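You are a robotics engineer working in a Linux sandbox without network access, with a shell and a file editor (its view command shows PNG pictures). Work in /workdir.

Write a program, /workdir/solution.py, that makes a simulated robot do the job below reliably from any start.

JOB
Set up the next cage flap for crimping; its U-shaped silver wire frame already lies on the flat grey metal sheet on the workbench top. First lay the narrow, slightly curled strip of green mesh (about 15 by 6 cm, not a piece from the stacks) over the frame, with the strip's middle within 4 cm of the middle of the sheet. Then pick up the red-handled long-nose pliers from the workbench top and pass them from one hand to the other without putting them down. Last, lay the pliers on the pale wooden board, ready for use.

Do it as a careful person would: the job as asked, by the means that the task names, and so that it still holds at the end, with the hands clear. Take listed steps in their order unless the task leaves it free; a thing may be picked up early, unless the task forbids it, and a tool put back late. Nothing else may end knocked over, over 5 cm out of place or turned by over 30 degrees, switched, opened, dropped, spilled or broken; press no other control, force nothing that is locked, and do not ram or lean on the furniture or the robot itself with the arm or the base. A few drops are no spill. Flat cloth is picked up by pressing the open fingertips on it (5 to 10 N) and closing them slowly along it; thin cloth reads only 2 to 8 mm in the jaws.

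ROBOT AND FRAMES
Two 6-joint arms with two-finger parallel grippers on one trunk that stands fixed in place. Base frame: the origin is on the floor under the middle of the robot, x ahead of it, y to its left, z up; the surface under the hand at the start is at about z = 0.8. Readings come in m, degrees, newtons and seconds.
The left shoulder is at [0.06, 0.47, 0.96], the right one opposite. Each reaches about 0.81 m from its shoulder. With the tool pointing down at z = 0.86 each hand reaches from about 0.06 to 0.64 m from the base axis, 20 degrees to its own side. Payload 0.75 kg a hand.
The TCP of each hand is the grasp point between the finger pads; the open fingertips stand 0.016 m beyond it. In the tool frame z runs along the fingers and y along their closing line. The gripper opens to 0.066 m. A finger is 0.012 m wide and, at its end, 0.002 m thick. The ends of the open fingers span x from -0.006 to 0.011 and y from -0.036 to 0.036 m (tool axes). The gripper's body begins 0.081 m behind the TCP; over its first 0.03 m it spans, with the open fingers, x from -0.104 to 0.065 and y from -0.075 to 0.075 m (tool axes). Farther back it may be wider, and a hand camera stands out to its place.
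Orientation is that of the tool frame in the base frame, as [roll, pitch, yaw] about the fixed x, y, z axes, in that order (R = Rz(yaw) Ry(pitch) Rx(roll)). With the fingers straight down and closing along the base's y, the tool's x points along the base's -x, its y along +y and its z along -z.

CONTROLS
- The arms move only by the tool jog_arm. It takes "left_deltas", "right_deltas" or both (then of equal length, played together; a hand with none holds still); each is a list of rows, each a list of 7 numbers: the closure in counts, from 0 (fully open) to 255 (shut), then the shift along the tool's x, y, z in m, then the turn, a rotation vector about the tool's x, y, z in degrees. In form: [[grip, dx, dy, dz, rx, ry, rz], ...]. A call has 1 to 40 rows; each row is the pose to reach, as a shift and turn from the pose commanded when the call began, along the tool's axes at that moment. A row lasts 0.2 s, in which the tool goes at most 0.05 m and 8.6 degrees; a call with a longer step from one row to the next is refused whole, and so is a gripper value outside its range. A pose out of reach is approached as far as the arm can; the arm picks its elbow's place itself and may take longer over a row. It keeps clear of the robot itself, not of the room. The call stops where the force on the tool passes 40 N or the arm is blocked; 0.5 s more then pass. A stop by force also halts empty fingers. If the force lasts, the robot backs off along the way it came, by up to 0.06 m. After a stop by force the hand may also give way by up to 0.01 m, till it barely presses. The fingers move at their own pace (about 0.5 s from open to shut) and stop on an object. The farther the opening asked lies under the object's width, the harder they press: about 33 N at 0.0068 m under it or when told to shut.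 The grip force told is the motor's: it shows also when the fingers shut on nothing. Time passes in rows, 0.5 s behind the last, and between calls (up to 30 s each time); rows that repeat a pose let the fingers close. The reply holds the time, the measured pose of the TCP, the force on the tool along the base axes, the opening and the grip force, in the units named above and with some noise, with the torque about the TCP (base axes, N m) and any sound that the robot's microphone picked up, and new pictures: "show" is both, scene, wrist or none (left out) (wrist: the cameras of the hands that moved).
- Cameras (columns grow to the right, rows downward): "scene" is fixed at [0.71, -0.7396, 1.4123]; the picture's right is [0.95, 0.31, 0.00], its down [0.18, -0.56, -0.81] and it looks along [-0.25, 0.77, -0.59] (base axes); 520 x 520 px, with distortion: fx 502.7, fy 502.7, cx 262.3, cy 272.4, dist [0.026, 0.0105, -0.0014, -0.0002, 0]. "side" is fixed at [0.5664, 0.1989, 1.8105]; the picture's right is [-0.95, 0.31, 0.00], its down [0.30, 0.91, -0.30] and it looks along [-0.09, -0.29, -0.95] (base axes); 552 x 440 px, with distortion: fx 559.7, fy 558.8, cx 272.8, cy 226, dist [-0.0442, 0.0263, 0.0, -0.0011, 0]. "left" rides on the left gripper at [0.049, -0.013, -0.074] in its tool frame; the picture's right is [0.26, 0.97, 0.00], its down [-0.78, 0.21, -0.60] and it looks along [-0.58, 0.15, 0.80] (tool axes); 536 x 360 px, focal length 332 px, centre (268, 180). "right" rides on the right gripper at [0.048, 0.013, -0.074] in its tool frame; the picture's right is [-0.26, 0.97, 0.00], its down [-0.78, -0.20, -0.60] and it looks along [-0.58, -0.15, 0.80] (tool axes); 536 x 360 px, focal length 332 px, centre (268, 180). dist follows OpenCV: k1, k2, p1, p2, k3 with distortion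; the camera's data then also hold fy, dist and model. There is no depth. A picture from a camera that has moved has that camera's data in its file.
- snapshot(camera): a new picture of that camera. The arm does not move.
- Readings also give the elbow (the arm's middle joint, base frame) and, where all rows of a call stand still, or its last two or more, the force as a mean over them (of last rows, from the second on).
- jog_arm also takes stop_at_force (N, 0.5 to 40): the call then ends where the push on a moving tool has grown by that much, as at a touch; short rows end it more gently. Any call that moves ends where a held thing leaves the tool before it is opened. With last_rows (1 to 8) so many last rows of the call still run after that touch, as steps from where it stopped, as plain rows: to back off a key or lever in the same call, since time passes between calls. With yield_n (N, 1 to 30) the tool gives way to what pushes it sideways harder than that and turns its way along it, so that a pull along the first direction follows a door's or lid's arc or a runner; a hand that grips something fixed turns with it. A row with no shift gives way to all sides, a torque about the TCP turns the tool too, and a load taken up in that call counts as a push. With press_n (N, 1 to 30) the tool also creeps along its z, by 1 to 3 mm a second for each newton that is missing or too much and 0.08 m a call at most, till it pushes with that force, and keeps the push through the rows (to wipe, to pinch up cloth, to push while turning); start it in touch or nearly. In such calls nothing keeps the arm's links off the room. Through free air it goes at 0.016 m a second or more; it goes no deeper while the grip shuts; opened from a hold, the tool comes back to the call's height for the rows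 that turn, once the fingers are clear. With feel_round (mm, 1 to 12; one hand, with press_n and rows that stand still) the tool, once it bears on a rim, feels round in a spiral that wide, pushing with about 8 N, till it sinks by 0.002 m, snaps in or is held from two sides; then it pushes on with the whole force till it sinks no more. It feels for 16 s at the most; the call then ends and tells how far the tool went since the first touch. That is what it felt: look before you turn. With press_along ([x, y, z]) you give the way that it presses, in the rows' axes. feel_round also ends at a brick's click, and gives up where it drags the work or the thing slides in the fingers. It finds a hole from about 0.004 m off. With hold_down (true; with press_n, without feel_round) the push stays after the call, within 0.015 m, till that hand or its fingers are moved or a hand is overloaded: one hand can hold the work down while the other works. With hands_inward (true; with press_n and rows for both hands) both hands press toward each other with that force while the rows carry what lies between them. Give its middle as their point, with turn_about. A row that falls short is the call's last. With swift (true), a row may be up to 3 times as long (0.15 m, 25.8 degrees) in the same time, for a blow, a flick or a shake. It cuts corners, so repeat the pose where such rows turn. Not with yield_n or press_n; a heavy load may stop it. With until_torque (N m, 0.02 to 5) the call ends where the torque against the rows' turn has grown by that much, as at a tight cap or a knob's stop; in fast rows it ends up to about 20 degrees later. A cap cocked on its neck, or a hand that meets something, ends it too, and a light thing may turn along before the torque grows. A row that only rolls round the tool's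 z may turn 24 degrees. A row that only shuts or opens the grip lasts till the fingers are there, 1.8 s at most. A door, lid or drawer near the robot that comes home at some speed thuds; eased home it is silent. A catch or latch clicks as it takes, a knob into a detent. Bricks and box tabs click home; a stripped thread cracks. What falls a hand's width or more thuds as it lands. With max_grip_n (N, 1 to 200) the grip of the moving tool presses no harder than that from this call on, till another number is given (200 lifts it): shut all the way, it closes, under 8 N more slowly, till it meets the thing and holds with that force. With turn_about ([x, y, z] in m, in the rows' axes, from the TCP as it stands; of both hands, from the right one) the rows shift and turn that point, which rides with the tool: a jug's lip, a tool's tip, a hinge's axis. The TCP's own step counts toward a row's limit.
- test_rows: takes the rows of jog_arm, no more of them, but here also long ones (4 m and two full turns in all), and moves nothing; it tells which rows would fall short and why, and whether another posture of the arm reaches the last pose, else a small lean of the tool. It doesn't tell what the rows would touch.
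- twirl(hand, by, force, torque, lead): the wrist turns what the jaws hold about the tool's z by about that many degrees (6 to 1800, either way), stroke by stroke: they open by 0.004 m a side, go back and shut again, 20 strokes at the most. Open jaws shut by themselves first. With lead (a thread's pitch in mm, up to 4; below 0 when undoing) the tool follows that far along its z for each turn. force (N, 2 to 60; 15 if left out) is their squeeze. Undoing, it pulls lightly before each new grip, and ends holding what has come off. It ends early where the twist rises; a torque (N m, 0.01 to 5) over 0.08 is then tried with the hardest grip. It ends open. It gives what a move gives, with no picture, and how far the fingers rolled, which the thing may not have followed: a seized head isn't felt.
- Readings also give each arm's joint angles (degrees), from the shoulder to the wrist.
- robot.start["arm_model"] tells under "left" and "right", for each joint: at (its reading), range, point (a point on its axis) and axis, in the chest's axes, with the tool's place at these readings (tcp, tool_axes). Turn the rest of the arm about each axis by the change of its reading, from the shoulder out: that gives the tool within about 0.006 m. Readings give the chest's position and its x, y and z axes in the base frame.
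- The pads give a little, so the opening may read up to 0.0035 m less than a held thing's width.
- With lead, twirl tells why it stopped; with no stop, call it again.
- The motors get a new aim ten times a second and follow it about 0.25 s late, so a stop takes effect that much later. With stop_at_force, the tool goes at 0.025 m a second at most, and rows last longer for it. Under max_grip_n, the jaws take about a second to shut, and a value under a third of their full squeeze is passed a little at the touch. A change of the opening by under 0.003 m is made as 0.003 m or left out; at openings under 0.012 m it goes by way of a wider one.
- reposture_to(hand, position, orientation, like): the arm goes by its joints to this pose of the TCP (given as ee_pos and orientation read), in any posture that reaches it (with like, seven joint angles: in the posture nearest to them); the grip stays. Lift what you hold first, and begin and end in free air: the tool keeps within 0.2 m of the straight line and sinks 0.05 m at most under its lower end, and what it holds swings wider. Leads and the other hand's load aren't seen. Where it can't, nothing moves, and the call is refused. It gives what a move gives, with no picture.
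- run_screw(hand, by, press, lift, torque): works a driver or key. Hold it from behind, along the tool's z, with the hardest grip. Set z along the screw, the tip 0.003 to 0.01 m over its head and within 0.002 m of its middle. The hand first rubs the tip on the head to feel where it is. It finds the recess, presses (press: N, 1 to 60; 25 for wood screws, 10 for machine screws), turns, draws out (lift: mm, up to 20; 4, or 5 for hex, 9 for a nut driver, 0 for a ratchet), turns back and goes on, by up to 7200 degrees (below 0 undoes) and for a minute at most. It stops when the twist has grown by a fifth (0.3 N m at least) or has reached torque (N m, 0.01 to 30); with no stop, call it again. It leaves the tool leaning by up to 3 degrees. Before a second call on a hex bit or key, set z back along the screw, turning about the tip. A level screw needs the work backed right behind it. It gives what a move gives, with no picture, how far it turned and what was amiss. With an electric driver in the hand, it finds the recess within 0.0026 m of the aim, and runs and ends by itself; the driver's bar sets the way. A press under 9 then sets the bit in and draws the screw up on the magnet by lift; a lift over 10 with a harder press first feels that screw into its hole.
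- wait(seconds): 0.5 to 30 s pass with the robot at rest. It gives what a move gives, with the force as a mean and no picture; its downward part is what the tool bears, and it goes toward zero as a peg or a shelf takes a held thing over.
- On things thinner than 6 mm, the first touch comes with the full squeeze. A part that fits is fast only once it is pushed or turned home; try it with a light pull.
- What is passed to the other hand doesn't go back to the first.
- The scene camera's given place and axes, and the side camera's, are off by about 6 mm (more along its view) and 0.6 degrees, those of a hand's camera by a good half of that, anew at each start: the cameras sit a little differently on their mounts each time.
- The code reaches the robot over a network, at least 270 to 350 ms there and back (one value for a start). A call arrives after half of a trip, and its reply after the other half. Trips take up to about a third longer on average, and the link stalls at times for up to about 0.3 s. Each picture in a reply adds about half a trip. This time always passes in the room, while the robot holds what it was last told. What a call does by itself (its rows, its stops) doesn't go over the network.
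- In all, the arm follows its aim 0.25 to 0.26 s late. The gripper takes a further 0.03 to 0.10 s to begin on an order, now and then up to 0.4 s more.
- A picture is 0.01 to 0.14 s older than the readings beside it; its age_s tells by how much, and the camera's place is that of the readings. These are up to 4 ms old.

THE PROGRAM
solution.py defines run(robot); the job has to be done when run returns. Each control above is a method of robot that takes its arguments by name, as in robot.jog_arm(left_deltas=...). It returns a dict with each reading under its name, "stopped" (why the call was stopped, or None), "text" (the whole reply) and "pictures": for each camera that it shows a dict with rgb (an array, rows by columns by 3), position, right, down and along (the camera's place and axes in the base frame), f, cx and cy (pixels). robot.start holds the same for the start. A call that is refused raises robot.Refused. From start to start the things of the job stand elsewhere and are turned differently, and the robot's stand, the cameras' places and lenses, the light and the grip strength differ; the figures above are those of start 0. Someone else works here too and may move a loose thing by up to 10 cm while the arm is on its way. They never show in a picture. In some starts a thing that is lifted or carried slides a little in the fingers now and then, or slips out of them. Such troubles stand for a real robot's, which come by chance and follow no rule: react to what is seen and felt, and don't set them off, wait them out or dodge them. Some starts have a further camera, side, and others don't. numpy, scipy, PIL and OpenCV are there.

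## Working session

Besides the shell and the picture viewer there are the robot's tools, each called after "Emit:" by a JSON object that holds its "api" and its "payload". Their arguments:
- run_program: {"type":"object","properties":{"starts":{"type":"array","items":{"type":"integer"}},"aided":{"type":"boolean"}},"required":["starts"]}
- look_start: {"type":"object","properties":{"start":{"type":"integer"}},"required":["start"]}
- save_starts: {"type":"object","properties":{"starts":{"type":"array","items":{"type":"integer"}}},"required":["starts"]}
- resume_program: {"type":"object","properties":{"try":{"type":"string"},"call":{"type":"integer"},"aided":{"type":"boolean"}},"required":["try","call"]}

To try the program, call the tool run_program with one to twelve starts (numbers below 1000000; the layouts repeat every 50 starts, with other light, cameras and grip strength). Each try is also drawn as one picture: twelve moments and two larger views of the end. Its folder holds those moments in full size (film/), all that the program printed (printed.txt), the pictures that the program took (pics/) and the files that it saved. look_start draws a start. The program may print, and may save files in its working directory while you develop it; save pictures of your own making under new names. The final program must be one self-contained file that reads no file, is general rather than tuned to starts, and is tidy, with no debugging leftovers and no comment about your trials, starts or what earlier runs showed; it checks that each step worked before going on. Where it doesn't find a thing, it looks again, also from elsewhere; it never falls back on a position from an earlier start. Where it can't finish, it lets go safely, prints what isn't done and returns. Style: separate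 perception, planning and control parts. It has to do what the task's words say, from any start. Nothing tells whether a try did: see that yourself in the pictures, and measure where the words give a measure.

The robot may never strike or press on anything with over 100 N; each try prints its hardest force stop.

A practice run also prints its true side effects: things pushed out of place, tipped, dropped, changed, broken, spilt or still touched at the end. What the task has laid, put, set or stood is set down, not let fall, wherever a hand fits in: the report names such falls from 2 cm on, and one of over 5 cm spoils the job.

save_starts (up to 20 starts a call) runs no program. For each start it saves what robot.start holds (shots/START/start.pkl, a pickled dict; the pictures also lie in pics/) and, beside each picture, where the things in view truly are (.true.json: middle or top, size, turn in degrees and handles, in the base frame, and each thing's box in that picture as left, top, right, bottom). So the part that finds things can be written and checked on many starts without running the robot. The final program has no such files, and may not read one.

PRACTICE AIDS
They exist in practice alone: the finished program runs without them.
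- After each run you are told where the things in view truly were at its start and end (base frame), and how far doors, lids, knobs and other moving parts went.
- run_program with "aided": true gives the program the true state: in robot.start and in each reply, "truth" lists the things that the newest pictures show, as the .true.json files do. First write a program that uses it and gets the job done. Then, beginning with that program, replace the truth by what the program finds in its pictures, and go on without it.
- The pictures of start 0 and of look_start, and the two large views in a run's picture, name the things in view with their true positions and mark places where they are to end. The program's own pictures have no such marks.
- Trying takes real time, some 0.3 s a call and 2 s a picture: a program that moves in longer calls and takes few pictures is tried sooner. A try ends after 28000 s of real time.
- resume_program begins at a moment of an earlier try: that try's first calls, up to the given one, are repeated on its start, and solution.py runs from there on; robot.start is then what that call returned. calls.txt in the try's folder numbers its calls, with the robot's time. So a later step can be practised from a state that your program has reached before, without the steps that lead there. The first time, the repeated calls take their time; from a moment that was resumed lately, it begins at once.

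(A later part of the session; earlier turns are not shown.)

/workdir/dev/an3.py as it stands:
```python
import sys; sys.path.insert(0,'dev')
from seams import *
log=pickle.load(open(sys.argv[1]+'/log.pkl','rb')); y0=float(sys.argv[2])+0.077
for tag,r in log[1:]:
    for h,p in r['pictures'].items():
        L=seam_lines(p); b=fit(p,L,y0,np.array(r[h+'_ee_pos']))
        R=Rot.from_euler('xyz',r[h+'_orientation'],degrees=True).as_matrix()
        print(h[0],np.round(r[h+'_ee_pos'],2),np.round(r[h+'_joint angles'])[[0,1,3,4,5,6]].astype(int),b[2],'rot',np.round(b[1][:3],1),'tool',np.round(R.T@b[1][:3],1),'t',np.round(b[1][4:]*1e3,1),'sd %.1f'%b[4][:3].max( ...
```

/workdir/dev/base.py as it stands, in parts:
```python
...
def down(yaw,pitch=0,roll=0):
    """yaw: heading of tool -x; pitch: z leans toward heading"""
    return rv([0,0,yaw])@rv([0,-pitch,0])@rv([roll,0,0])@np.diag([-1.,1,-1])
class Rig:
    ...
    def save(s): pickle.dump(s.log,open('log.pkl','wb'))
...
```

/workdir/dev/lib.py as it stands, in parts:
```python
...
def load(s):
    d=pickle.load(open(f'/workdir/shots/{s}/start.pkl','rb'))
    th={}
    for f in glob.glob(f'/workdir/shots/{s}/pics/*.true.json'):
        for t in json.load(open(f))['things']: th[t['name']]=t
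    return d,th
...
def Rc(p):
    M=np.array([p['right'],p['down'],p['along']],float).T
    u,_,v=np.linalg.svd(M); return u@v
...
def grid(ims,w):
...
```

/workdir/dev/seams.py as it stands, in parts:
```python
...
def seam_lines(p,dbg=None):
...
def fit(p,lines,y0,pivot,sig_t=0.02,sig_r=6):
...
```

Emit:
{"api": "run_program", "payload": {"starts": [3]}}

```text
start 3: the program ran to its end; ended at 101 s after 36 calls; force stops 0; side effects: none; picture: runs/005_start3/film.png
truly, at the start (base frame, m): curled fifteen by six centimetre mesh panel middle [0.357, -0.042, 0.807], turned -129.0 degrees; zinc sheet middle [0.41, -0.23, 0.801], turned -90.0 degrees; long-nose pliers middle [0.586, 0.032, 0.807], turned -62.0 degrees; cage base board middle [0.353, 0.192, 0.807], turned 88.0 degrees; wire frame middle [0.451, -0.209, 0.803], turned -90.0 degrees; bottle cap middle [0.589, -0.431, 0.995], turned -70.0 degrees; water bottle middle [0.589, -0.431, 0.899], turned -70.0 degrees; long-nose pliers handle middle [0.597, 0.061, 0.807], turned to 0.0 degrees (shut 0.0, open 30.0); finished mesh flap middle [0.598, 0.294, 0.822], turned 138.0 degrees; finished mesh flap middle [0.597, 0.302, 0.829], turned 138.0 degrees; finished mesh flap middle [0.601, 0.296, 0.825], turned 137.0 degrees; finished mesh flap middle [0.602, 0.304, 0.836], turned 139.0 degrees; finished mesh flap middle [0.597, 0.306, 0.832], turned 134.0 degrees; finished mesh flap middle [0.594, 0.293, 0.812], turned 136.0 degrees; finished mesh flap middle [0.59, 0.299, 0.815], turned 135.0 degrees; finished mesh flap middle [0.592, 0.295, 0.808], turned 137.0 degrees
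truly, at the end (base frame, m): curled fifteen by six centimetre mesh panel middle [0.357, -0.042, 0.807], turned -129.0 degrees; zinc sheet middle [0.41, -0.23, 0.801], turned -90.0 degrees; long-nose pliers middle [0.586, 0.032, 0.807], turned -62.0 degrees; cage base board middle [0.353, 0.192, 0.807], turned 88.0 degrees; bottle cap middle [0.589, -0.431, 0.995], turned -70.0 degrees; long-nose pliers handle middle [0.597, 0.061, 0.807], turned to 0.0 degrees (shut 0.0, open 30.0); wire frame middle [0.451, -0.209, 0.803], turned -90.0 degrees; water bottle middle [0.589, -0.431, 0.899], turned -70.0 degrees; finished mesh flap middle [0.598, 0.294, 0.822], turned 138.0 degrees; finished mesh flap middle [0.594, 0.293, 0.812], turned 136.0 degrees; finished mesh flap middle [0.601, 0.296, 0.825], turned 137.0 degrees; finished mesh flap middle [0.597, 0.302, 0.829], turned 138.0 degrees; finished mesh flap middle [0.59, 0.299, 0.815], turned 135.0 degrees; finished mesh flap middle [0.597, 0.306, 0.832], turned 134.0 degrees; finished mesh flap middle [0.592, 0.295, 0.808], turned 137.0 degrees; finished mesh flap middle [0.602, 0.304, 0.836], turned 139.0 degrees
truly, parts that move: long-nose pliers handle turns from 0 (shut) to 30 (open) degrees: 0 at the start, 0 to 0 on the way, 0 at the end; row of wire tips turns from 0 (shut) to 120 (open) degrees: -0 at the start, -0 to -0 on the way, -0 at the end; row of wire tips turns from 0 (shut) to 120 (open) degrees: -0 at the start, -0 to -0 on the way, -0 at the end; row of wire tips turns from 0 (shut) to 120 (open) degrees: -0 at the start, -0 to -0 on the way, -0 at the end; row of wire tips turns from 0 (shut) to 120 (open) degrees: -0 at the start, -0 to -0 on the way, -0 at the end; row of wire tips turns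 from 0 (shut) to 120 (open) degrees: -0 at the start, -0 to -0 on the way, -0 at the end; row of wire tips turns from 0 (shut) to 120 (open) degrees: -0 at the start, -0 to -0 on the way, -0 at the end; row of wire tips turns from 0 (shut) to 120 (open) degrees: -0 at the start, -0 to -0 on the way, -0 at the end
```

```bash
cd /workdir; python3 dev/an3.py $(ls -d runs/* | tail -1) -0.23
```

```text
r [ 0.35 -0.1   1.  ] [52 22 70  0 88 52] 5 rot [-0.2 -4.7  3.4] tool [ 0.2 -4.7 -3.3] t [ 9.  -1.9] sd 0.1
r [ 0.35 -0.1   0.93] [52 25 80  0 75 52] 5 rot [-0.1 -4.5  4.3] tool [ 0.1 -4.5 -4.3] t [10.3 -1.5] sd 0.1
r [ 0.35 -0.1   0.94] [52 25 78  0 79  7] 5 rot [-0.3 -4.6  4. ] tool [ 3.5 -3.1 -3.9] t [11.2 -2.2] sd 0.1
r [ 0.35 -0.1   0.94] [52 25 77  0 79 96] 5 rot [ 0.1 -4.4  4. ] tool [-3.2 -3.2 -3.9] t [ 7.8 -1.1] sd 0.1
r [ 0.35 -0.1   0.94] [ 52  25  77   0  79 142] 4 rot [-0.1 -4.5  3.9] tool [-4.5 -0.1 -3.8] t [ 5.5 -3.3] sd 0.3
r [ 0.35 -0.1   0.95] [52 25 77  0 80 52] 5 rot [-0.1 -4.5  4. ] tool [ 0.2 -4.6 -3.9] t [10.  -2.2] sd 0.1
r [ 0.35 -0.1   0.95] [ 52  25  77   0  79 -38] 4 rot [-0.2 -4.7  4. ] tool [ 4.8  0.3 -3.9] t [10.7 -2.1] sd 0.1
r [ 0.4  -0.05  0.95] [ 51  40  49   0  91 -99] 4 rot [-0.3 -4.7  3.2] tool [ 2.1  4.2 -3.2] t [ 9.  -2.1] sd 0.1
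r [ 0.35 -0.1   0.94] [ 52  26  77   0  80 -38] 4 rot [-0.2 -4.7  4.1] tool [ 4.9  0.3 -4. ] t [10.9 -2.4] sd 0.1
r [ 0.45 -0.1   0.95] [44 31 67  0 74  3] 5 rot [-1.1 -4.8  3.8] tool [ 3.3 -2.9 -4.4] t [11.6 -0.2] sd 0.1
r [ 0.55 -0.05  0.95] [41 48 40  0 69  1] 5 rot [-1.8 -5.1  3. ] tool [ 3.  -2.8 -4.7] t [13.1  2.9] sd 0.1
r [ 0.58 -0.05  0.88] [39 46 61  1 36 -2] 3 rot [-2.2 -5.   4.2] tool [ 1.4 -2.4 -6.3] t [17.4  6. ] sd 0.1
r [ 0.58 -0.05  0.9 ] [ 45  49  53 -29  48  48] 3 rot [-1.8 -4.3  5.1] tool [-1.2 -3.9 -5.5] t [20.   8.8] sd 0.1
r [ 0.58 -0.05  0.9 ] [ 32  50  51  30  51 -51] 2 rot [-3.1 -5.2  2.4] tool [ 3.1  1.1 -5.6] t [10.2  1.2] sd 2.5
r [ 0.62 -0.03  0.88] [38 54 48  4 34 -5] 3 rot [-2.3 -5.3  3.5] tool [ 1.3 -2.5 -6.2] t [17.9  6.6] sd 0.1
r [ 0.45 -0.2   0.94] [35 27 75  0 80 34] 5 rot [-1.4 -4.5  4.1] tool [ 1.6 -4.5 -4.1] t [ 8.1 -2.3] sd 0.0
r [ 0.35 -0.1   0.99] [52 24 71  0 87 52] 5 rot [-0.2 -4.6  3.5] tool [ 0.2 -4.7 -3.4] t [ 9.3 -2.2] sd 0.1
l [0.35 0.1  1.  ] [52 22 70  0 88 52] 7 rot [-0.   1.9  0.6] tool [ 0.   1.9 -0.6] t [2.7 1.3] sd 0.0
l [0.35 0.1  0.93] [52 25 80  0 74 52] 4 rot [0.  1.8 0.9] tool [-0.   1.8 -0.9] t [2.2 1.8] sd 0.1
l [0.35 0.1  0.94] [52 25 78  0 79  7] 3 rot [0.2 1.7 0.9] tool [ 1.1  1.4 -0.9] t [0.8 1.6] sd 0.3
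l [0.35 0.1  0.95] [52 25 77  0 80 96] 6 rot [-0.1  1.8  0.6] tool [-1.2  1.4 -0.6] t [4.6 1.1] sd 0.1
l [0.35 0.1  0.95] [ 52  25  77   0  79 141] 5 rot [-0.2  1.8  0.7] tool [-1.8  0.2 -0.7] t [7.2 1.2] sd 0.1
l [0.35 0.1  0.95] [52 25 77  0 79 52] 4 rot [-0.   1.8  0.9] tool [ 0.   1.8 -0.9] t [1.8 1.3] sd 0.1
l [0.35 0.1  0.95] [ 52  25  77   0  79 -38] 4 rot [0.1 1.7 0.9] tool [ 1.7  0.1 -0.9] t [2.1 1.2] sd 0.1
l [0.4  0.05 0.95] [ 51  40  49   0  91 -99] 5 rot [0.  1.6 0.6] tool [ 0.8 -1.4 -0.6] t [5.9 1.8] sd 0.1
l [0.35 0.1  0.94] [ 52  26  76   0  80 -39] 4 rot [0.4 2.  0.5] tool [ 2.   0.4 -0.4] t [1.9 2.3] sd 0.1
l [0.44 0.1  0.95] [44 30 68  0 73  4] 4 rot [-0.2  1.9  0.6] tool [ 1.3  1.3 -0.8] t [1.2 1.3] sd 0.1
l [0.54 0.05 0.95] [41 46 42  0 68  1] 5 rot [-0.3  2.1  0.4] tool [ 1.3  1.4 -1. ] t [2.7 1.7] sd 0.1
l [0.58 0.05 0.87] [39 46 61  1 36 -2] 2 rot [-0.2  1.5  1.5] tool [-0.   1.  -1.8] t [2.3 1. ] sd 4.7
l [0.58 0.05 0.9 ] [ 45  49  53 -28  49  48] 4 rot [-0.3  1.8  1.1] tool [-0.2  1.7 -1.2] t [ 4.5 -0.2] sd 0.1
l [0.58 0.05 0.9 ] [ 32  49  52  31  50 -52] 4 rot [-0.7  1.3  0.8] tool [ 0.6 -0.2 -1.6] t [1.7 2.8] sd 0.2
l [0.62 0.03 0.88] [38 54 49  4 34 -5] 3 rot [-0.3  1.9  0.8] tool [ 0.5  1.2 -1.6] t [3.5 1. ] sd 0.1
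l [0.45 0.2  0.94] [35 27 76  0 79 34] 6 rot [-0.7  1.6  0.8] tool [ 0.8  1.6 -0.8] t [0.7 2.1] sd 0.0
l [0.35 0.1  0.99] [52 24 70  0 88 51] 7 rot [-0.1  1.9  0.6] tool [ 0.1  1.9 -0.6] t [2.2 1.2] sd 0.0
```

```bash
cd /workdir; cat > dev/an4.py <<'E'
import sys; sys.path.insert(0,'dev')
from seams import *
log=pickle.load(open(sys.argv[1]+'/log.pkl','rb')); y0=float(sys.argv[2])+0.077
model=log[0][1]['arm_model']; chest=np.array(log[0][1]['chest position'])
J=[0,1,3,4,5,6]
def fk(h,q):
    m=model[h];R=np.eye(3);t=np.zeros(3);ax=[];pt=[]
    for j in J:
        a=np.array(m['axis'][j]);a/=np.linalg.norm(a);p=np.array(m['point'][j])
        ax.append(R@a);pt.append(R@p+t+chest)
        D=Rot.from_rotvec(a*(q[j]-m['at'][j]),degrees=True).as_matrix()
        t=t+R@(p-D@p);R=R@D
    return R@m['tcp']+t+chest,R@np.array(m['tool_axes']).T,np.array(ax),np.array(pt)
np.set_printoptions(suppress=True,linewidth=200)
for h in('right','left'):
    obs=[]
    for tag,r in log:
        if h in r['pictures']:
            p=r['pictures'][h];L=seam_lines(p); P=np.array(r[h+'_ee_pos']); b=fit(p,L,y0,P)
            if b[4][:3].max()>0.35: continue
            R=Rot.from_euler('xyz',r[h+'_orientation'],degrees=True).as_matrix()
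            f=fk(h,r[h+'_joint angles'])
            obs.append((b[1],np.r_[b[4][:3]+0.03,b[4][4:]+0.0002],P,R,f,p))
    print('fk err',np.round(np.abs([o[4][0]-o[2] for o in obs]).max(0)*1e3,1), 'mount',np.round(obs[3][3].T@(obs[3][5]['position']-obs[3][2]),4),np.round(obs[3][3].T@Rc(obs[3][5]),4).tolist())
    def pred(x,o):
        _,_,P,R,f,p=o;dq=np.radians(x[:6]);ax,pt=f[2],f[3]
        # flex ~ gravity lever
        lev=np.array([np.cross(P-pt[j],[0,0,-1])@ax[j] for j in range(6)])
        dq=dq+np.radians(x[17:23])*lev
        D=np.eye(3);t=np.zeros(3)
        for j in range(6):
            E=Rot.from_rotvec(ax[j]*dq[j]).as_matrix(); t=t+D@(pt[j]-E@pt[j]);D=D@E
        B=Rot.from_rotvec([*x[15:17],0],degrees=True).as_matrix()
        Pt=B@(D@P+t-pt[0])+pt[0]+x[6:9];Rt=B@D@R
        Ct=Pt+Rt@(R.T@(p['position']-P)+x[9:12]); Dt=Rt@Rot.from_rotvec(x[12:15],degrees=True).as_matrix()@R.T
        tt=Ct-(P+Dt@(p['position']-P))
        return np.r_[Rot.from_matrix(Dt).as_rotvec(degrees=True),tt[1:]],Pt-P
    for name,sb,sr,sf in(('joints',1e-5,1e-4,1e-4),('+base t',0.02,1e-4,1e-4),('+base r',0.02,2,1e-4),('+flex',0.02,1e-4,3),('all',0.02,2,3)):
        sig=np.r_[[3]*6,[sb]*3,[0.004]*3,[0.4]*3,[sr]*2,[sf]*6]
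        def res(z):
            x=z*sig
            return np.r_[np.concatenate([(pred(x,o)[0]-o[0][[0,1,2,4,5]])/o[1] for o in obs]),z]
        t=least_squares(res,np.zeros(23));x=t.x*sig
        e=np.array([pred(x,o)[0]-o[0][[0,1,2,4,5]] for o in obs])*[1,1,1,1e3,1e3]
        print(h,name,'cost %.0f'%t.cost,'rms',np.round(np.sqrt((e**2).mean(0)),2),'\n   dq',np.round(x[:6],1),'base',np.round(x[6:9]*1e3,1),np.round(x[15:17],1),'cam',np.round(x[9:12]*1e3,1),np.round(x[12:15],1),'flex',np.round(x[17:],1),'tcp',np.round(pred(x,obs[1])[1]*1e3,1))
E
python3 dev/an4.py runs/005_start3 -0.23
```

```text
fk err [0.5 0.5 0.7] mount [ 0.0485  0.0134 -0.073 ] [[-0.2556, -0.7763, -0.5762], [0.9668, -0.2051, -0.1526], [0.0003, -0.5961, 0.8029]]
right joints cost 29 rms [0.09 0.12 0.09 0.28 0.43] 
   dq [ 1.6  0.1 -0.1 -3.9 -2.8 -1.5] base [0. 0. 0.] [-0.  0.] cam [-2.7  1.4  2.4] [-0.   0.2 -0.1] flex [ 0.  0.  0. -0.  0. -0.] tcp [6.7 8.  0.6]
right +base t cost 29 rms [0.09 0.12 0.09 0.29 0.42] 
   dq [ 1.6  0.  -0.  -3.9 -2.8 -1.5] base [ 0.   0.4 -0.1] [-0.  0.] cam [-2.7  1.4  2.4] [-0.   0.2 -0.1] flex [-0.  0.  0. -0.  0. -0.] tcp [6.7 8.1 0.6]
right +base r cost 26 rms [0.08 0.11 0.09 0.26 0.43] 
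   dq [ 1.6 -0.5 -0.  -4.  -2.8 -1.5] base [-0.   0.2 -0.5] [-0.3  0.4] cam [-2.7  1.4  2.1] [-0.   0.1 -0.1] flex [-0.  0.  0. -0.  0. -0.] tcp [7.2 7.9 0.3]
right +flex cost 28 rms [0.08 0.12 0.09 0.26 0.43] 
   dq [ 1.6  0.  -0.5 -3.9 -2.7 -1.6] base [-0.   0.8 -0.3] [-0.  0.] cam [-2.7  1.4  2.9] [-0.   0.1 -0.1] flex [ 0.  -0.2  1.6 -0.4 -1.  -0. ] tcp [6.6 7.9 1. ]
right all cost 25 rms [0.09 0.11 0.08 0.24 0.44] 
   dq [ 1.6 -0.4 -0.5 -4.  -2.7 -1.5] base [ 0.  -0.1 -0.3] [-0.4  0.4] cam [-2.7  1.4  2.6] [-0.   0.1 -0.1] flex [-0.  -0.3  1.5 -0.7 -0.7 -0. ] tcp [6.9 7.9 0.7]
fk err [0.3 0.6 0.6] mount [ 0.048  -0.0131 -0.0745] [[0.2567, -0.7746, -0.578], [0.9665, 0.2068, 0.1521], [0.0017, -0.5977, 0.8018]]
left joints cost 40 rms [0.1  0.14 0.16 0.43 0.39] 
   dq [-0.6 -0.4  0.8  1.4  0.8 -0. ] base [ 0.  0. -0.] [-0. -0.] cam [-2.6 -2.5 -1.8] [0.1 0.1 0. ] flex [-0.  0.  0.  0.  0. -0.] tcp [-3.6  4.5 -0.3]
left +base t cost 39 rms [0.1  0.14 0.17 0.4  0.37] 
   dq [-0.5 -0.2  0.5  1.4  0.8  0. ] base [-0.   1.3  0.7] [ 0. -0.] cam [-2.7 -2.5 -1.6] [0.  0.1 0. ] flex [ 0. -0.  0.  0.  0. -0.] tcp [-3.5  4.5  0. ]
left +base r cost 37 rms [0.08 0.14 0.17 0.43 0.39] 
   dq [-0.5  0.1  0.4  1.5  0.8  0.1] base [-0.   2.1  1. ] [-0.1 -0.3] cam [-2.7 -2.5 -1.5] [0.  0.1 0. ] flex [-0.  0.  0.  0.  0. -0.] tcp [-4.2  4.4  0.1]
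left +flex cost 37 rms [0.1  0.14 0.17 0.38 0.38] 
   dq [-0.4  0.2 -0.2  1.4  0.8  0.1] base [-0.   2.   1.5] [ 0. -0.] cam [-2.7 -2.5 -1. ] [0.  0.1 0. ] flex [-0.  -0.6  1.9  0.2 -0.5  0. ] tcp [-3.6  4.6  0.6]
left all cost 36 rms [0.08 0.14 0.17 0.41 0.39] 
   dq [-0.4  0.3 -0.1  1.5  0.8  0.1] base [0.  2.2 1.4] [-0.1 -0.3] cam [-2.7 -2.5 -0.9] [0.  0.1 0. ] flex [-0.  -0.4  1.7  0.4 -0.7  0. ] tcp [-4.4  4.5  0.7]
```

```bash
cd /workdir; cat > dev/reach.py <<'E'
import sys; sys.path.insert(0,'dev')
from lib import *
from base import down
for s in range(40):
    d,th=load(s);t=th['long-nose pliers'];a=np.radians(t['yaw']);u=np.array([np.cos(a),np.sin(a),0]);v=np.array([-np.sin(a),np.cos(a),0])
    piv=np.array(t['centre'])+0.024*u+0.0097*v
    row=[]
    for h,sy in(('R',-0.47),('L',0.47)):
        S=np.array([0.06,sy,0.96]);o=[]
        for su in(0.035,0,-0.04,-0.085):
            best='--'
            g=piv+su*u; hd=t['yaw'] if (g-S)@u>0 else t['yaw']+180
            for th_ in range(0,56,5):
                R=down(hd,th_); P=g-R@[0.0025,0,0.008]; P[2]=0.801+0.016*np.cos(np.radians(th_))+0.011*np.sin(np.radians(th_))
                if np.linalg.norm(P-0.2*R[:,2]-S)<0.597: best='%2d'%th_;break
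            o.append(best)
        row.append(h+' '+' '.join(o))
    print('%2d'%s,' | '.join(row),end='\n' if s%2 else '    ||   ')
E
python3 dev/reach.py
python3 - <<'E'
import sys; sys.path.insert(0,'/workdir/dev')
from lib import *
a=cv2.imread('/workdir/runs/003_start1/pics/020_right.png')[...,::-1]
b=cv2.imread('/workdir/runs/003_start1/pics/072_scene.png')[...,::-1]
c=cv2.imread('/workdir/runs/003_start1/pics/073_side.png')[...,::-1]
e=cv2.imread('/workdir/shots/8/pics/000_scene.png')[...,::-1]
g=lambda x:(255*(x/255.)**0.6).astype(np.uint8)
save('/workdir/m1.png',grid([cv2.resize(a[:260,100:420],None,fx=2.4,fy=2.4,interpolation=cv2.INTER_CUBIC),cv2.resize(g(e[70:250,60:280]),None,fx=3.4,fy=3.4,interpolation=cv2.INTER_CUBIC)],2))
E
```

```text
 0 R -- -- -- -- | L -- -- -- --    ||    1 R -- -- 45 30 | L -- -- -- --
 2 R -- -- 55 40 | L -- -- -- --    ||    3 R -- -- -- -- | L 55 40 30 15
 4 R 25 40 55 -- | L -- -- -- --    ||    5 R 45 30 20 10 | L -- -- -- --
 6 R -- -- -- -- | L  5 15 30 40    ||    7 R -- -- -- -- | L 45 -- -- --
 8 R -- -- -- -- | L -- -- -- --    ||    9 R -- -- -- -- | L 45 -- -- --
10 R -- -- -- 40 | L -- -- -- 55    ||   11 R -- -- -- -- | L 55 -- -- --
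12 R 25 35 50 -- | L -- -- -- --    ||   13 R 40 55 -- -- | L -- -- -- --
14 R 45 -- -- -- | L -- -- -- --    ||   15 R 40 50 -- -- | L -- -- -- --
16 R 15 25 35 50 | L -- -- -- --    ||   17 R -- -- -- -- | L -- -- -- --
18 R -- -- 55 35 | L 45 -- -- --    ||   19 R 50 -- -- -- | L -- -- -- --
20 R -- -- 45 30 | L -- -- -- --    ||   21 R 40 30 20  5 | L -- -- -- --
22 R 55 -- -- -- | L -- -- -- --    ||   23 R 35 45 -- -- | L -- -- -- --
24 R -- -- -- -- | L -- -- -- --    ||   25 R 20 25 40 55 | L 35 45 -- --
26 R -- 55 40 25 | L 30 20 10  0    ||   27 R 20 30 45 -- | L -- -- -- --
28 R 35 45 -- -- | L -- -- -- --    ||   29 R -- -- -- -- | L -- -- -- --
30 R 20 30 45 -- | L -- -- -- --    ||   31 R 45 -- -- -- | L -- -- -- 40
32 R -- -- -- -- | L 20 30 45 --    ||   33 R 55 40 30 15 | L -- 55 40 25
34 R -- -- -- -- | L -- -- -- --    ||   35 R -- -- -- -- | L 25 35 50 --
36 R -- -- -- -- | L -- -- -- --    ||   37 R -- -- -- -- | L -- -- -- --
38 R -- -- -- -- | L -- -- -- --    ||   39 R -- -- -- -- | L -- -- 55 35
```

View /workdir/m1.png

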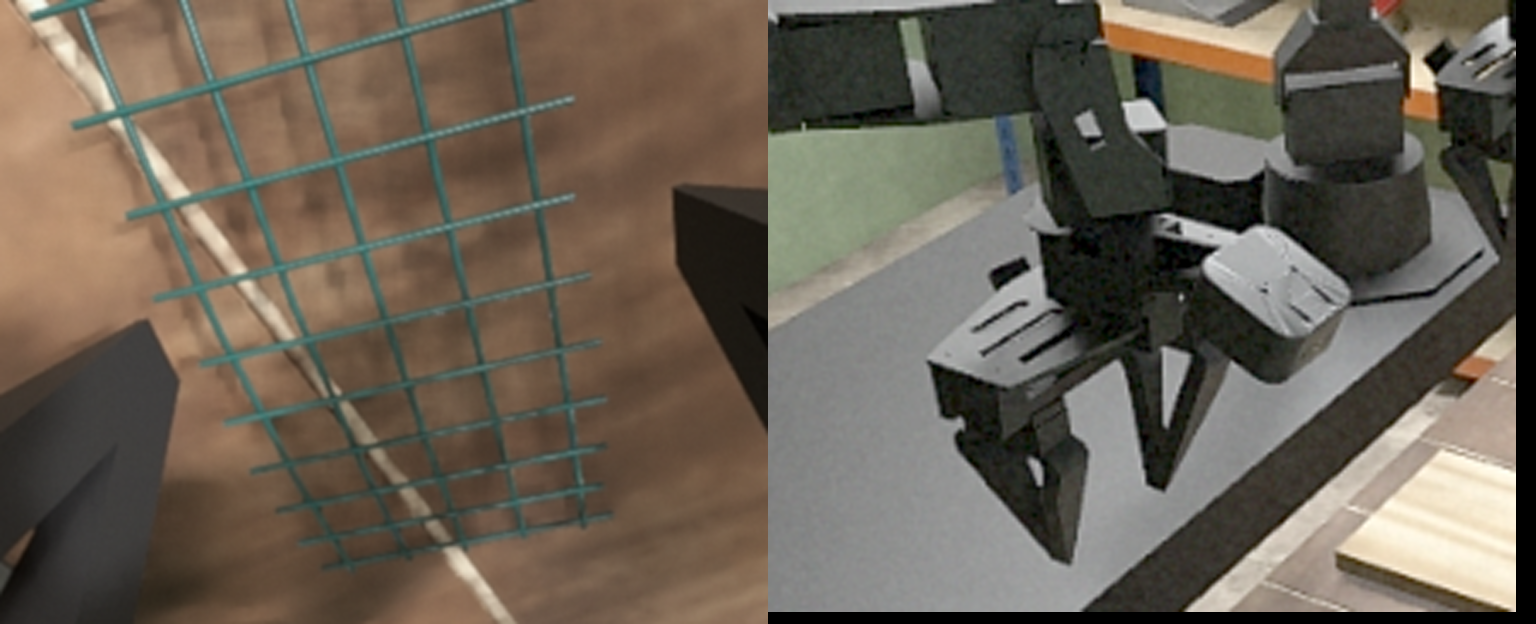

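```bash
cd /workdir; mkdir -p src; cat > src/a_head.py <<'E'
"""Set up the next cage flap: mesh strip onto the wire frame, pliers hand to hand and onto the board.

The file has four parts: geometry (arm and camera models), perception, planning and control.
Lengths are in metres and angles in degrees, all in the robot's base frame.
"""
import itertools
from dataclasses import dataclass

import cv2
import numpy as np
from scipy.optimize import least_squares, minimize
from scipy.spatial.transform import Rotation

BENCH_Z = 0.80
UP = np.array([0.0, 0.0, 1.0])
HANDS = ("left", "right")
E
cat > src/b_geom.py <<'E'


# ======================================================================================
# Geometry
# ======================================================================================

def rot(vector):
    """Rotation matrix of a rotation vector given in degrees."""
    return cv2.Rodrigues(np.radians(np.asarray(vector, float)))[0]


def rotvec(matrix):
    return Rotation.from_matrix(matrix).as_rotvec(degrees=True)


def wrap(angle, period=360.0):
    return (angle + period / 2) % period - period / 2


def heading(angle):
    """Level unit vector at this angle from the base's x."""
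    return np.array([np.cos(np.radians(angle)), np.sin(np.radians(angle)), 0.0])


def bearing(vector):
    return float(np.degrees(np.arctan2(vector[1], vector[0])))


@dataclass(frozen=True)
class Pose:
    p: np.ndarray
    R: np.ndarray

    def __matmul__(self, other):
        return Pose(self.p + self.R @ other.p, self.R @ other.R)

    def inverse(self):
        return Pose(-self.R.T @ self.p, self.R.T)

    def apply(self, points):
        return np.asarray(points, float) @ self.R.T + self.p

    def shifted(self, offset):
        return Pose(self.p + offset, self.R)

    def at_height(self, z):
        return Pose(np.array([self.p[0], self.p[1], z]), self.R)

    def toward(self, other, share):
        turn = rot(share * rotvec(other.R @ self.R.T))
        return Pose(self.p + share * (other.p - self.p), turn @ self.R)

    @property
    def yaw(self):
        return bearing(self.R[:, 0])


def flat_pose(x, y, z, yaw):
    """Pose of a thing that lies level, its long axis at this yaw."""
    return Pose(np.array([x, y, z], float), rot([0, 0, yaw]))


def tool_axes(yaw, tilt=0.0, roll=0.0):
    """Fingers down, then leaning by tilt toward the heading yaw; the camera is on the rear side."""
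    return rot([0, 0, yaw]) @ rot([0, -tilt, 0]) @ rot([roll, 0, 0]) @ np.diag([-1.0, 1.0, -1.0])


class ArmModel:
    """Kinematics of one arm in the angles (heading, shoulder, elbow, roll, pitch, spin)."""

    JOINTS = [0, 1, 3, 4, 5, 6]
    AXES = np.eye(3)[[2, 1, 1, 0, 1, 0]]
    FLANGE = np.array([[0.0, 0.0, 1.0], [0.0, 1.0, 0.0], [-1.0, 0.0, 0.0]])

    def __init__(self, start, hand):
        model = start["arm_model"][hand]
        chest = Pose(np.array(start["chest position"]), np.array(start["chest axes"]).T)
        shoulder, elbow, wrist = chest.apply(np.array(model["point"])[[1, 3, 5]])
        tool = chest @ Pose(np.array(model["tcp"]), np.array(model["tool_axes"]).T)
        self.shoulder = shoulder
        self.upper = np.linalg.norm(elbow - shoulder)
        self.fore = np.linalg.norm(wrist - elbow)
        self.hand = np.linalg.norm(tool.p - wrist)
        angles = self.solve(tool)
        given_axes = np.array(model["axis"])[self.JOINTS] @ chest.R.T
        self.signs = np.sign(np.sum(self.chain(angles)[1] * given_axes, axis=1))
        self.zero = angles - self.signs * np.array(model["at"])[self.JOINTS]
        ends = self.signs[:, None] * np.array(model["range"])[self.JOINTS] + self.zero[:, None]
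        self.low, self.high = ends.min(axis=1), ends.max(axis=1)

    def from_readings(self, readings):
        return self.signs * np.array(readings)[self.JOINTS] + self.zero

    def to_readings(self, angles):
        readings = np.zeros(7)
        readings[self.JOINTS] = (angles - self.zero) * self.signs
        return readings

    def chain(self, angles):
        """The tool's pose, and the direction of and a point on each joint's axis."""
        links = (0.0, self.upper, self.fore, 0.0, 0.0, self.hand)
        R, p, axes, points = np.eye(3), self.shoulder, [], []
        for axis, angle, link in zip(self.AXES, angles, links):
            axes.append(R @ axis)
            points.append(p)
            R = R @ rot(axis * angle)
            p = p + link * R[:, 0]
        return Pose(p, R @ self.FLANGE), np.array(axes), np.array(points)

    def pose(self, angles):
        return self.chain(angles)[0]

    def slack(self, pose):
        """How much farther the wrist could go from the shoulder than this pose asks."""
        wrist = pose.p - self.hand * pose.R[:, 2]
        return self.upper + self.fore - np.linalg.norm(wrist - self.shoulder)

    def solve(self, pose):
        """Elbow-up angles of a pose; of one out of reach, those of the arm stretched toward it."""
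        w = pose.p - self.hand * pose.R[:, 2] - self.shoulder
        cosine = (w @ w - self.upper ** 2 - self.fore ** 2) / (2 * self.upper * self.fore)
        elbow = np.arccos(np.clip(cosine, -1, 1))
        shoulder = -np.arctan2(w[2], np.hypot(w[0], w[1])) - np.arctan2(
            self.fore * np.sin(elbow), self.upper + self.fore * np.cos(elbow))
        arm = np.array([bearing(w), np.degrees(shoulder), np.degrees(elbow)])
        m = (rot([0, 0, arm[0]]) @ rot([0, arm[1] + arm[2], 0])).T @ pose.R @ self.FLANGE.T
        wrist = [np.arctan2(m[1, 0], -m[2, 0]), np.arccos(np.clip(m[0, 0], -1, 1)),
                 np.arctan2(m[0, 1], m[0, 2])]
        return np.r_[arm, np.degrees(wrist)]

    def in_range(self, angles, margin):
        return bool(np.all(angles > self.low + margin) and np.all(angles < self.high - margin))


class View:
    """A picture together with the pose of the camera that took it."""

    def __init__(self, picture, pose=None):
        self.picture = picture
        self.rgb = np.ascontiguousarray(picture["rgb"])
        self.focal = np.array([picture["f"], picture.get("fy", picture["f"])])
        self.centre = np.array([picture["cx"], picture["cy"]])
        self.dist = np.array(picture.get("dist", np.zeros(5)), float)
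        if pose is None:
            u, _, vt = np.linalg.svd(np.array([picture[k] for k in ("right", "down", "along")]).T)
            pose = Pose(np.array(picture["position"], float), u @ vt)
        self.pose = pose

    def project(self, points):
        """Pixels of points; those behind the camera or far to its side get pixels off the picture."""
        c = (np.asarray(points, float) - self.pose.p) @ self.pose.R
        depth = np.maximum(c[..., 2], 1e-4)
        x, y = np.clip(c[..., 0] / depth, -2, 2), np.clip(c[..., 1] / depth, -2, 2)
        k1, k2, p1, p2, k3 = self.dist
        r2 = np.minimum(x * x + y * y, 1.0)
        radial = 1 + r2 * (k1 + r2 * (k2 + r2 * k3))
        u = x * radial + 2 * p1 * x * y + p2 * (r2 + 2 * x * x)
        v = y * radial + p1 * (r2 + 2 * y * y) + 2 * p2 * x * y
        return np.stack([u, v], axis=-1) * self.focal + self.centre

    def sample(self, image, points):
        """The image's values where a 2-D array of points appears; zero off the picture."""
        pixels = self.project(points).astype(np.float32)
        return cv2.remap(image, pixels[..., 0], pixels[..., 1], cv2.INTER_LINEAR)
E
cat > dev/an5.py <<'E'
import pickle,sys
exec(open('src/a_head.py').read()+open('src/b_geom.py').read())
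np.set_printoptions(suppress=True,linewidth=200,precision=2)
import collections
for run in ('004_start0','005_start3'):
    log=pickle.load(open(f'runs/{run}/log.pkl','rb'))
    for h in HANDS:
        m=ArmModel(log[0][1],h)
        if run[2]=='4': print(h,m.shoulder,m.upper,m.fore,m.hand,m.signs,m.zero,m.low,m.high)
        prev=None;D=[];
        for tag,r in log[1:]:
            if 'cmd' not in r: continue
            q=m.from_readings(r[h+'_joint angles']);c=m.solve(Pose(*r['cmd'][h]))
            if prev is not None: D.append(np.r_[q-prev,c-q,q])
            prev=q
        D=np.array(D)
        for j in range(6):
            o=[]
            for sg in(1,-1):
                k=D[:,j]*sg>(0.25 if run[2]=='4' else 2)
                if k.sum(): o.append(f"{sg:+d}: n{k.sum():2d} {np.percentile(D[k,6+j],[10,50,90])}")
            if o: print(run,h,j,*o)
E
python3 dev/an5.py
```

```text
left [0.06 0.47 0.96] 0.30587424038869626 0.2999165443385323 0.19971464643394082 [-1.  1.  1. -1.  1. -1.] [ -0.03 -78.77 -11.23   0.05  -0.02  -0.05] [-175.03 -182.77   -9.23 -174.95 -105.02 -175.05] [174.97  -8.77 166.77 175.05 125.98 174.95]
right [ 0.06 -0.47  0.96] 0.30581774033291453 0.3000325708294545 0.19971264356620488 [1. 1. 1. 1. 1. 1.] [ -0.   -78.79 -11.21  -0.04  -0.03   0.05] [-175.   -182.79   -9.21 -175.04 -105.03 -174.95] [175.    -8.79 166.79 174.96 125.97 175.05]
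004_start0 right 0 +1: n 2 [0.09 0.1  0.12] -1: n 1 [-0.14 -0.14 -0.14]
004_start0 right 1 +1: n 5 [0.08 0.24 0.45] -1: n 2 [-2.37 -2.37 -2.36]
004_start0 right 2 +1: n14 [0.51 0.71 0.85] -1: n18 [-0.59 -0.25 -0.02]
004_start0 right 3 +1: n 2 [-0.06 -0.05 -0.04] -1: n 4 [-0.29 -0.22  0.09]
004_start0 right 4 +1: n14 [-0.69 -0.67 -0.51] -1: n19 [-1.25 -1.15 -0.9 ]
004_start0 right 5 +1: n 7 [0.26 0.39 0.49] -1: n 8 [-0.21 -0.06  0.12]
005_start3 left 0 +1: n 4 [0.06 0.17 0.28] -1: n 4 [-0.37 -0.24 -0.19]
005_start3 left 1 +1: n 7 [0.23 0.56 0.74] -1: n 3 [-2.18 -1.9  -1.63]
005_start3 left 2 +1: n 4 [0.69 0.79 1.04] -1: n 8 [-1.08 -0.37  0.11]
005_start3 left 3 +1: n 3 [0.14 0.83 1.2 ] -1: n 1 [-0.31 -0.31 -0.31]
005_start3 left 4 +1: n 5 [-0.81 -0.64 -0.28] -1: n 6 [-1.16 -1.04 -0.62]
005_start3 left 5 +1: n 7 [-0.03  0.13  0.24] -1: n 9 [-0.88 -0.47 -0.22]
005_start3 right 0 +1: n 4 [0.19 0.19 0.2 ] -1: n 5 [-0.24  0.02  0.07]
005_start3 right 1 +1: n 7 [-0.01  0.11  0.34] -1: n 4 [-2.1  -1.7  -1.01]
005_start3 right 2 +1: n 5 [0.78 0.93 1.1 ] -1: n 8 [-0.37 -0.04  0.12]
005_start3 right 3 +1: n 1 [0.9 0.9 0.9] -1: n 3 [-0.95 -0.84 -0.3 ]
005_start3 right 4 +1: n 7 [-0.7  -0.43 -0.06] -1: n 6 [-1.5  -1.32 -1.18]
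005_start3 right 5 +1: n 9 [0.12 0.24 0.81] -1: n 8 [-0.66 -0.26  0.09]
```

```bash
cd /workdir; cat > src/c_calib.py <<'E'


# ======================================================================================
# Perception: where the hands and cameras truly are, from the seams between the planks
# ======================================================================================

PLANK_WIDTH = 0.10


def bench_grid(x_range, y_range, step, z=BENCH_Z):
    """Points of a level grid: rows run along x, columns along y."""
    step_x, step_y = np.broadcast_to(step, 2)
    x, y = np.meshgrid(np.arange(*x_range, step_x), np.arange(*y_range, step_y), indexing="ij")
    return np.stack([x, y, np.full_like(x, z)], axis=-1)


def seam_points(view):
    """Bench points that lie on a thin pale line with wood on both sides."""
    x, y, z = view.pose.p
    if z - BENCH_Z > 0.45:
        grid = bench_grid((0.2, 0.9), (-0.5, 0.5), (0.002, 0.001))
    else:
        span = np.clip(3.5 * (z - BENCH_Z), 0.3, 0.6)
        grid = bench_grid((x - span, x + span), (y - span, y + span), (0.002, 0.001))
    side = 6
    seen = view.sample(np.ones(view.rgb.shape[:2], np.float32), grid) > 0.99
    seen = cv2.erode(seen.astype(np.uint8), np.ones((3, 2 * side + 5), np.uint8)) > 0
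    top = cv2.GaussianBlur(view.sample(view.rgb, grid).astype(np.float32), (0, 0), 1.0)
    log = np.log(top + 8)
    green, warmth = log[..., 1], log[..., 0] - log[..., 2]
    ridge = green - np.maximum(np.roll(green, side, 1), np.roll(green, -side, 1))
    wooden = np.minimum(np.roll(warmth, side, 1), np.roll(warmth, -side, 1)) > 0.12
    crest = (green >= np.roll(green, 1, 1)) & (green > np.roll(green, -1, 1))
    i, j = np.nonzero(seen & wooden & crest & (ridge > 0.15) & (warmth > 0.03))
    offsets = np.arange(-side, side + 1)
    profile = top[i[:, None], np.clip(j[:, None] + offsets, 0, top.shape[1] - 1), 1]
    base = np.maximum(profile[:, :1], profile[:, -1:])
    weight = np.clip(profile - 0.7 * base - 0.3 * profile[:, side:side + 1], 0, None)
    return grid[i, j, :2] + np.outer(0.001 * (weight @ offsets) / (weight.sum(1) + 1e-9), [0, 1])


def find_seams(view):
    """Each seam in the picture, best first, as the camera's rays to two points of it."""
    points, seams = seam_points(view), []
    while len(points) >= 20 and len(seams) < 10:
        x, y = points[:, 0] - view.pose.p[0], points[:, 1] - view.pose.p[1]
        votes, line = 0, None
        for slope in np.arange(-0.3, 0.3, 0.005):
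            counts = np.bincount(np.round((y - slope * x + 3.0) / 0.001).astype(int))
            counts = np.convolve(counts, np.ones(3), "same")
            if counts.max() > votes:
                votes, line = counts.max(), (slope, counts.argmax() * 0.001 - 3.0)
        if votes < 20:
            break
        for width in (0.002, 0.0015):
            miss = np.abs(y - np.polyval(line, x))
            line = np.polyfit(x[miss < width], y[miss < width], 1)
        ends = np.percentile(x[miss < width], [10, 90])
        rays = np.c_[ends, np.polyval(line, ends), [BENCH_Z - view.pose.p[2]] * 2] @ view.pose.R
        seams.append(rays / np.linalg.norm(rays, axis=1, keepdims=True))
        points = points[miss > 0.008]
    return seams


class Calibration:
    """Estimates each arm's joint offsets, sag and camera seat from all the seams seen so far.

    The seams run along x, one plank apart. The state holds where one of them lies and, for each
    hand, six joint offsets, six sag factors, and a turn and a shift of the camera in the tool frame.
    """

    HAND_SPREAD = np.r_[1.2, 1.2, 1.2, 3.0, 3.0, 3.0, 0.0, 0.7, 1.5, 1.5, 1.5, 0.0,
                        [0.4] * 3, [0.0035] * 3] + 1e-6
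    HAND_JITTER = np.r_[[0.15] * 3, [0.0006] * 3]
    FIXED_JITTER = np.r_[[0.7] * 3, [0.008] * 3]
    RAY_NOISE = 0.002

    def __init__(self, start, models):
        self.models = models
        self.mounts = {}
        for hand in HANDS:
            read = Pose(np.array(start[f"{hand}_ee_pos"]), Rotation.from_euler(
                "xyz", start[f"{hand}_orientation"], degrees=True).as_matrix())
            self.mounts[hand] = read.inverse() @ View(start["pictures"][hand]).pose
        self.slots = {"left": slice(1, 19), "right": slice(19, 37)}
        self.spread = np.r_[1.0, self.HAND_SPREAD, self.HAND_SPREAD]
        self.state = np.zeros(37)
        self.covariance = np.diag(self.spread ** 2)
        self.shots = []

    def offsets(self, hand, angles):
        """True minus read joint angles, and each joint's lever for the hand's weight."""
        tool, axes, points = self.models[hand].chain(angles)
        levers = np.sum(np.cross(tool.p - points, -UP) * axes, axis=1)
        own = self.state[self.slots[hand]]
        return own[:6] + own[6:12] * levers, levers

    def tool(self, hand, angles):
        return self.models[hand].pose(angles + self.offsets(hand, angles)[0])

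    def mount(self, hand):
        own, given = self.state[self.slots[hand]], self.mounts[hand]
        return Pose(given.p + own[15:18], rot(own[12:15]) @ given.R)

    def camera(self, hand, angles):
        """The camera's pose, and how its turn and its shift from the seams depend on the state."""
        offsets, levers = self.offsets(hand, angles)
        tool, axes, points = self.models[hand].chain(angles + offsets)
        pose = tool @ self.mount(hand)
        joints = np.vstack([axes.T, np.radians(np.cross(axes, pose.p - points)).T])
        jacobian = np.zeros((6, len(self.state)))
        jacobian[4, 0] = -1.0
        jacobian[:, self.slots[hand]] = np.hstack([joints, joints * levers, np.kron(np.eye(2), tool.R)])
        return pose, jacobian

    def misses(self, pose, seams):
        """Angles (rad) by which rays miss their seams, and their slopes in the camera's turn and shift."""
        values, slopes = [], []
        for rays, index in seams:
            to_seam = np.array([0.0, self.state[0] + index * PLANK_WIDTH - pose.p[1], BENCH_Z - pose.p[2]])
            normal = np.cross([1.0, 0.0, 0.0], to_seam) / np.linalg.norm(to_seam)
            for ray in rays @ pose.R.T:
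                values.append(normal @ ray)
                slopes.append(np.r_[np.radians(np.cross(ray, normal)),
                                    normal * (to_seam @ ray) / (to_seam @ to_seam)])
        return np.array(values), np.array(slopes)

    def adjust(self, pose, doubt, seams):
        """The likeliest camera pose for these numbered seams, and its chi-square."""
        change, moved, cost = np.zeros(6), pose, 0.0
        for _ in range(3 if seams else 0):
            values, slopes = self.misses(moved, seams)
            surprise = slopes @ change - values
            noise = slopes @ doubt @ slopes.T + self.RAY_NOISE ** 2 * np.eye(len(values))
            weighted = np.linalg.solve(noise, surprise)
            change, cost = doubt @ slopes.T @ weighted, surprise @ weighted
            moved = Pose(pose.p + change[3:], rot(change[:3]) @ pose.R)
        return moved, cost

    @staticmethod
    def seam_y(pose, rays):
        directions = rays @ pose.R.T
        return np.mean(pose.p[1] + directions[:, 1] * (BENCH_Z - pose.p[2]) / directions[:, 2])

    def number(self, pose, doubt, found):
        """Give the found lines their seam numbers and drop those that are no seams."""
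        best_score, best = 0.0, []
        for skip, slip in itertools.product((0, 1), (0, -1, 1)):
            taken, moved, cost = [], pose, 0.0
            for rays in found[skip:]:
                index = round((self.seam_y(moved, rays) - self.state[0]) / PLANK_WIDTH)
                trial = taken + [(rays, index + (0 if taken else slip))]
                trial_pose, trial_cost = self.adjust(pose, doubt, trial)
                if trial_cost < cost + 14:
                    taken, moved, cost = trial, trial_pose, trial_cost
            if 15 * len(taken) - cost > best_score:
                best_score, best = 15 * len(taken) - cost, taken
        return best

    def refit(self):
        for _ in range(2):
            normal = np.diag(self.spread ** -2.0)
            pull = -normal @ self.state
            for hand, angles, seams in self.shots:
                pose, jacobian = self.camera(hand, angles)
                values, slopes = self.misses(pose, seams)
                noise = (slopes * self.HAND_JITTER ** 2) @ slopes.T + self.RAY_NOISE ** 2 * np.eye(len(values))
                design = slopes @ jacobian
                normal += design.T @ np.linalg.solve(noise, design)
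                pull -= design.T @ np.linalg.solve(noise, values)
            self.covariance = np.linalg.inv(normal)
            self.state += self.covariance @ pull

    def learn(self, hand, angles, picture):
        """Take in a hand camera's picture, made with the hand free in the air."""
        pose, jacobian = self.camera(hand, angles)
        found = find_seams(View(picture, pose))
        if found and not self.shots:
            self.state[0] = self.seam_y(pose, found[0])
        doubt = jacobian @ self.covariance @ jacobian.T + np.diag(self.HAND_JITTER ** 2)
        seams = self.number(pose, doubt, found)
        if seams:
            self.shots.append((hand, angles, seams))
            self.refit()

    def fixed_view(self, picture):
        """A fixed camera's view, its pose set right by the seams."""
        view, doubt = View(picture), np.diag(self.FIXED_JITTER ** 2)
        if not self.shots:
            return view
        seams = self.number(view.pose, doubt, find_seams(view))
        return View(picture, self.adjust(view.pose, doubt, seams)[0])
E
cat > dev/an6.py <<'E'
import pickle,sys,time
exec(''.join(open(f'src/{f}.py').read() for f in('a_head','b_geom','c_calib')))
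np.set_printoptions(suppress=True,linewidth=200,precision=1)
log=pickle.load(open(sys.argv[1]+'/log.pkl','rb'))
st=log[0][1];M={h:ArmModel(st,h) for h in HANDS};C=Calibration(st,M)
t0=time.time();n=0
for tag,r in log:
    for h in HANDS:
        if h in r['pictures']:
            q=M[h].from_readings(r[h+'_joint angles']);before=C.camera(h,q)[0];k=len(C.shots)
            C.learn(h,q,r['pictures'][h]);a=C.camera(h,q)[0];n+=1
            if n<9 or n%6==0: print(h[0],len(C.shots[-1][2]) if len(C.shots)>k else 0,'change',(a.p-before.p)*1e3,rotvec(a.R@before.R.T),'y0 %.4f'%C.state[0])
print((time.time()-t0)/n)
for h in HANDS:
    x=C.state[C.slots[h]];s=np.sqrt(np.diag(C.covariance))[C.slots[h]];print(x[:15],x[15:]*1e3,'\n  sd',s[:15],s[15:]*1e3)
for c in('scene','side'):
    v=C.fixed_view(st['pictures'][c]);v0=View(st['pictures'][c]);print(c,(v.pose.p-v0.pose.p)*1e3,rotvec(v.pose.R@v0.pose.R.T))
pickle.dump(C.state,open('/tmp/state.pkl','wb'))
for h in HANDS: print(h,C.mount(h).p*1e3)
import sys; sys.path.insert(0,'dev'); import lib
lib.save('m1.png',np.hstack([cv2.resize(log[2][1]['pictures']['right']['rgb'],None,fx=1.5,fy=1.5),cv2.resize(log[21][1]['pictures']['left']['rgb'],None,fx=1.5,fy=1.5)]))
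E
python3 dev/an6.py runs/005_start3
```

```text
l 7 change [-3.2  0.5  1.5] [0.2 1.7 0.3] y0 0.0481
r 6 change [ 5.6  2.2 -5.8] [-0.9 -4.4  3.9] y0 0.0441
r 5 change [-0.8 -0.1  0.2] [-0. -0. -0.] y0 0.0442
r 5 change [ 0.8 -0.  -0.1] [-0. -0.  0.] y0 0.0437
r 5 change [ 1.9  1.4 -0.1] [-0.1 -0.1 -0. ] y0 0.0431
r 5 change [ 1.5 -0.1  0.1] [0.1 0.  0. ] y0 0.0440
r 4 change [ 0.1 -0.1 -0. ] [-0. -0.  0.] y0 0.0440
r 5 change [-0.1 -0.   0.1] [-0. -0. -0.] y0 0.0439
r 5 change [-1.5  1.4  0. ] [0. 0. 0.] y0 0.0449
r 5 change [-0.   0.  -0.1] [-0. -0.  0.] y0 0.0466
l 5 change [1.3 0.6 0. ] [-0.1  0.1  0. ] y0 0.0466
l 5 change [ 0.1  0.2 -0.2] [0. 0. 0.] y0 0.0464
l 7 change [-0.  0. -0.] [-0. -0. -0.] y0 0.0464
0.09389835596084595
[ 0.5 -0.3  0.4 -1.5  0.9 -0.   0.  -0.   0.3 -0.2  0.2 -0.  -0.1  0.1  0. ] [-2.4 -2.1 -1. ] 
  sd [0.1 0.4 0.5 0.1 0.2 0.4 0.  0.4 1.1 1.2 1.2 0.  0.1 0.1 0.4] [0.4 0.6 1. ]
[ 1.5  0.2 -0.3 -3.9 -2.7 -1.6  0.   0.1  0.1 -0.1 -0.3 -0.   0.   0.1 -0.1] [-2.9  1.1  2.4] 
  sd [0.1 0.4 0.5 0.1 0.2 0.4 0.  0.4 1.1 1.3 1.2 0.  0.1 0.1 0.4] [0.5 0.6 1.1]
scene [ 0.   0.1 -0.7] [-0.2 -0.2  0.5]
side [0.  0.5 3.1] [-0.2  0.1  0.2]
left [ 45.9 -15.6 -75.5]
right [ 46.1  14.3 -70.2]
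```

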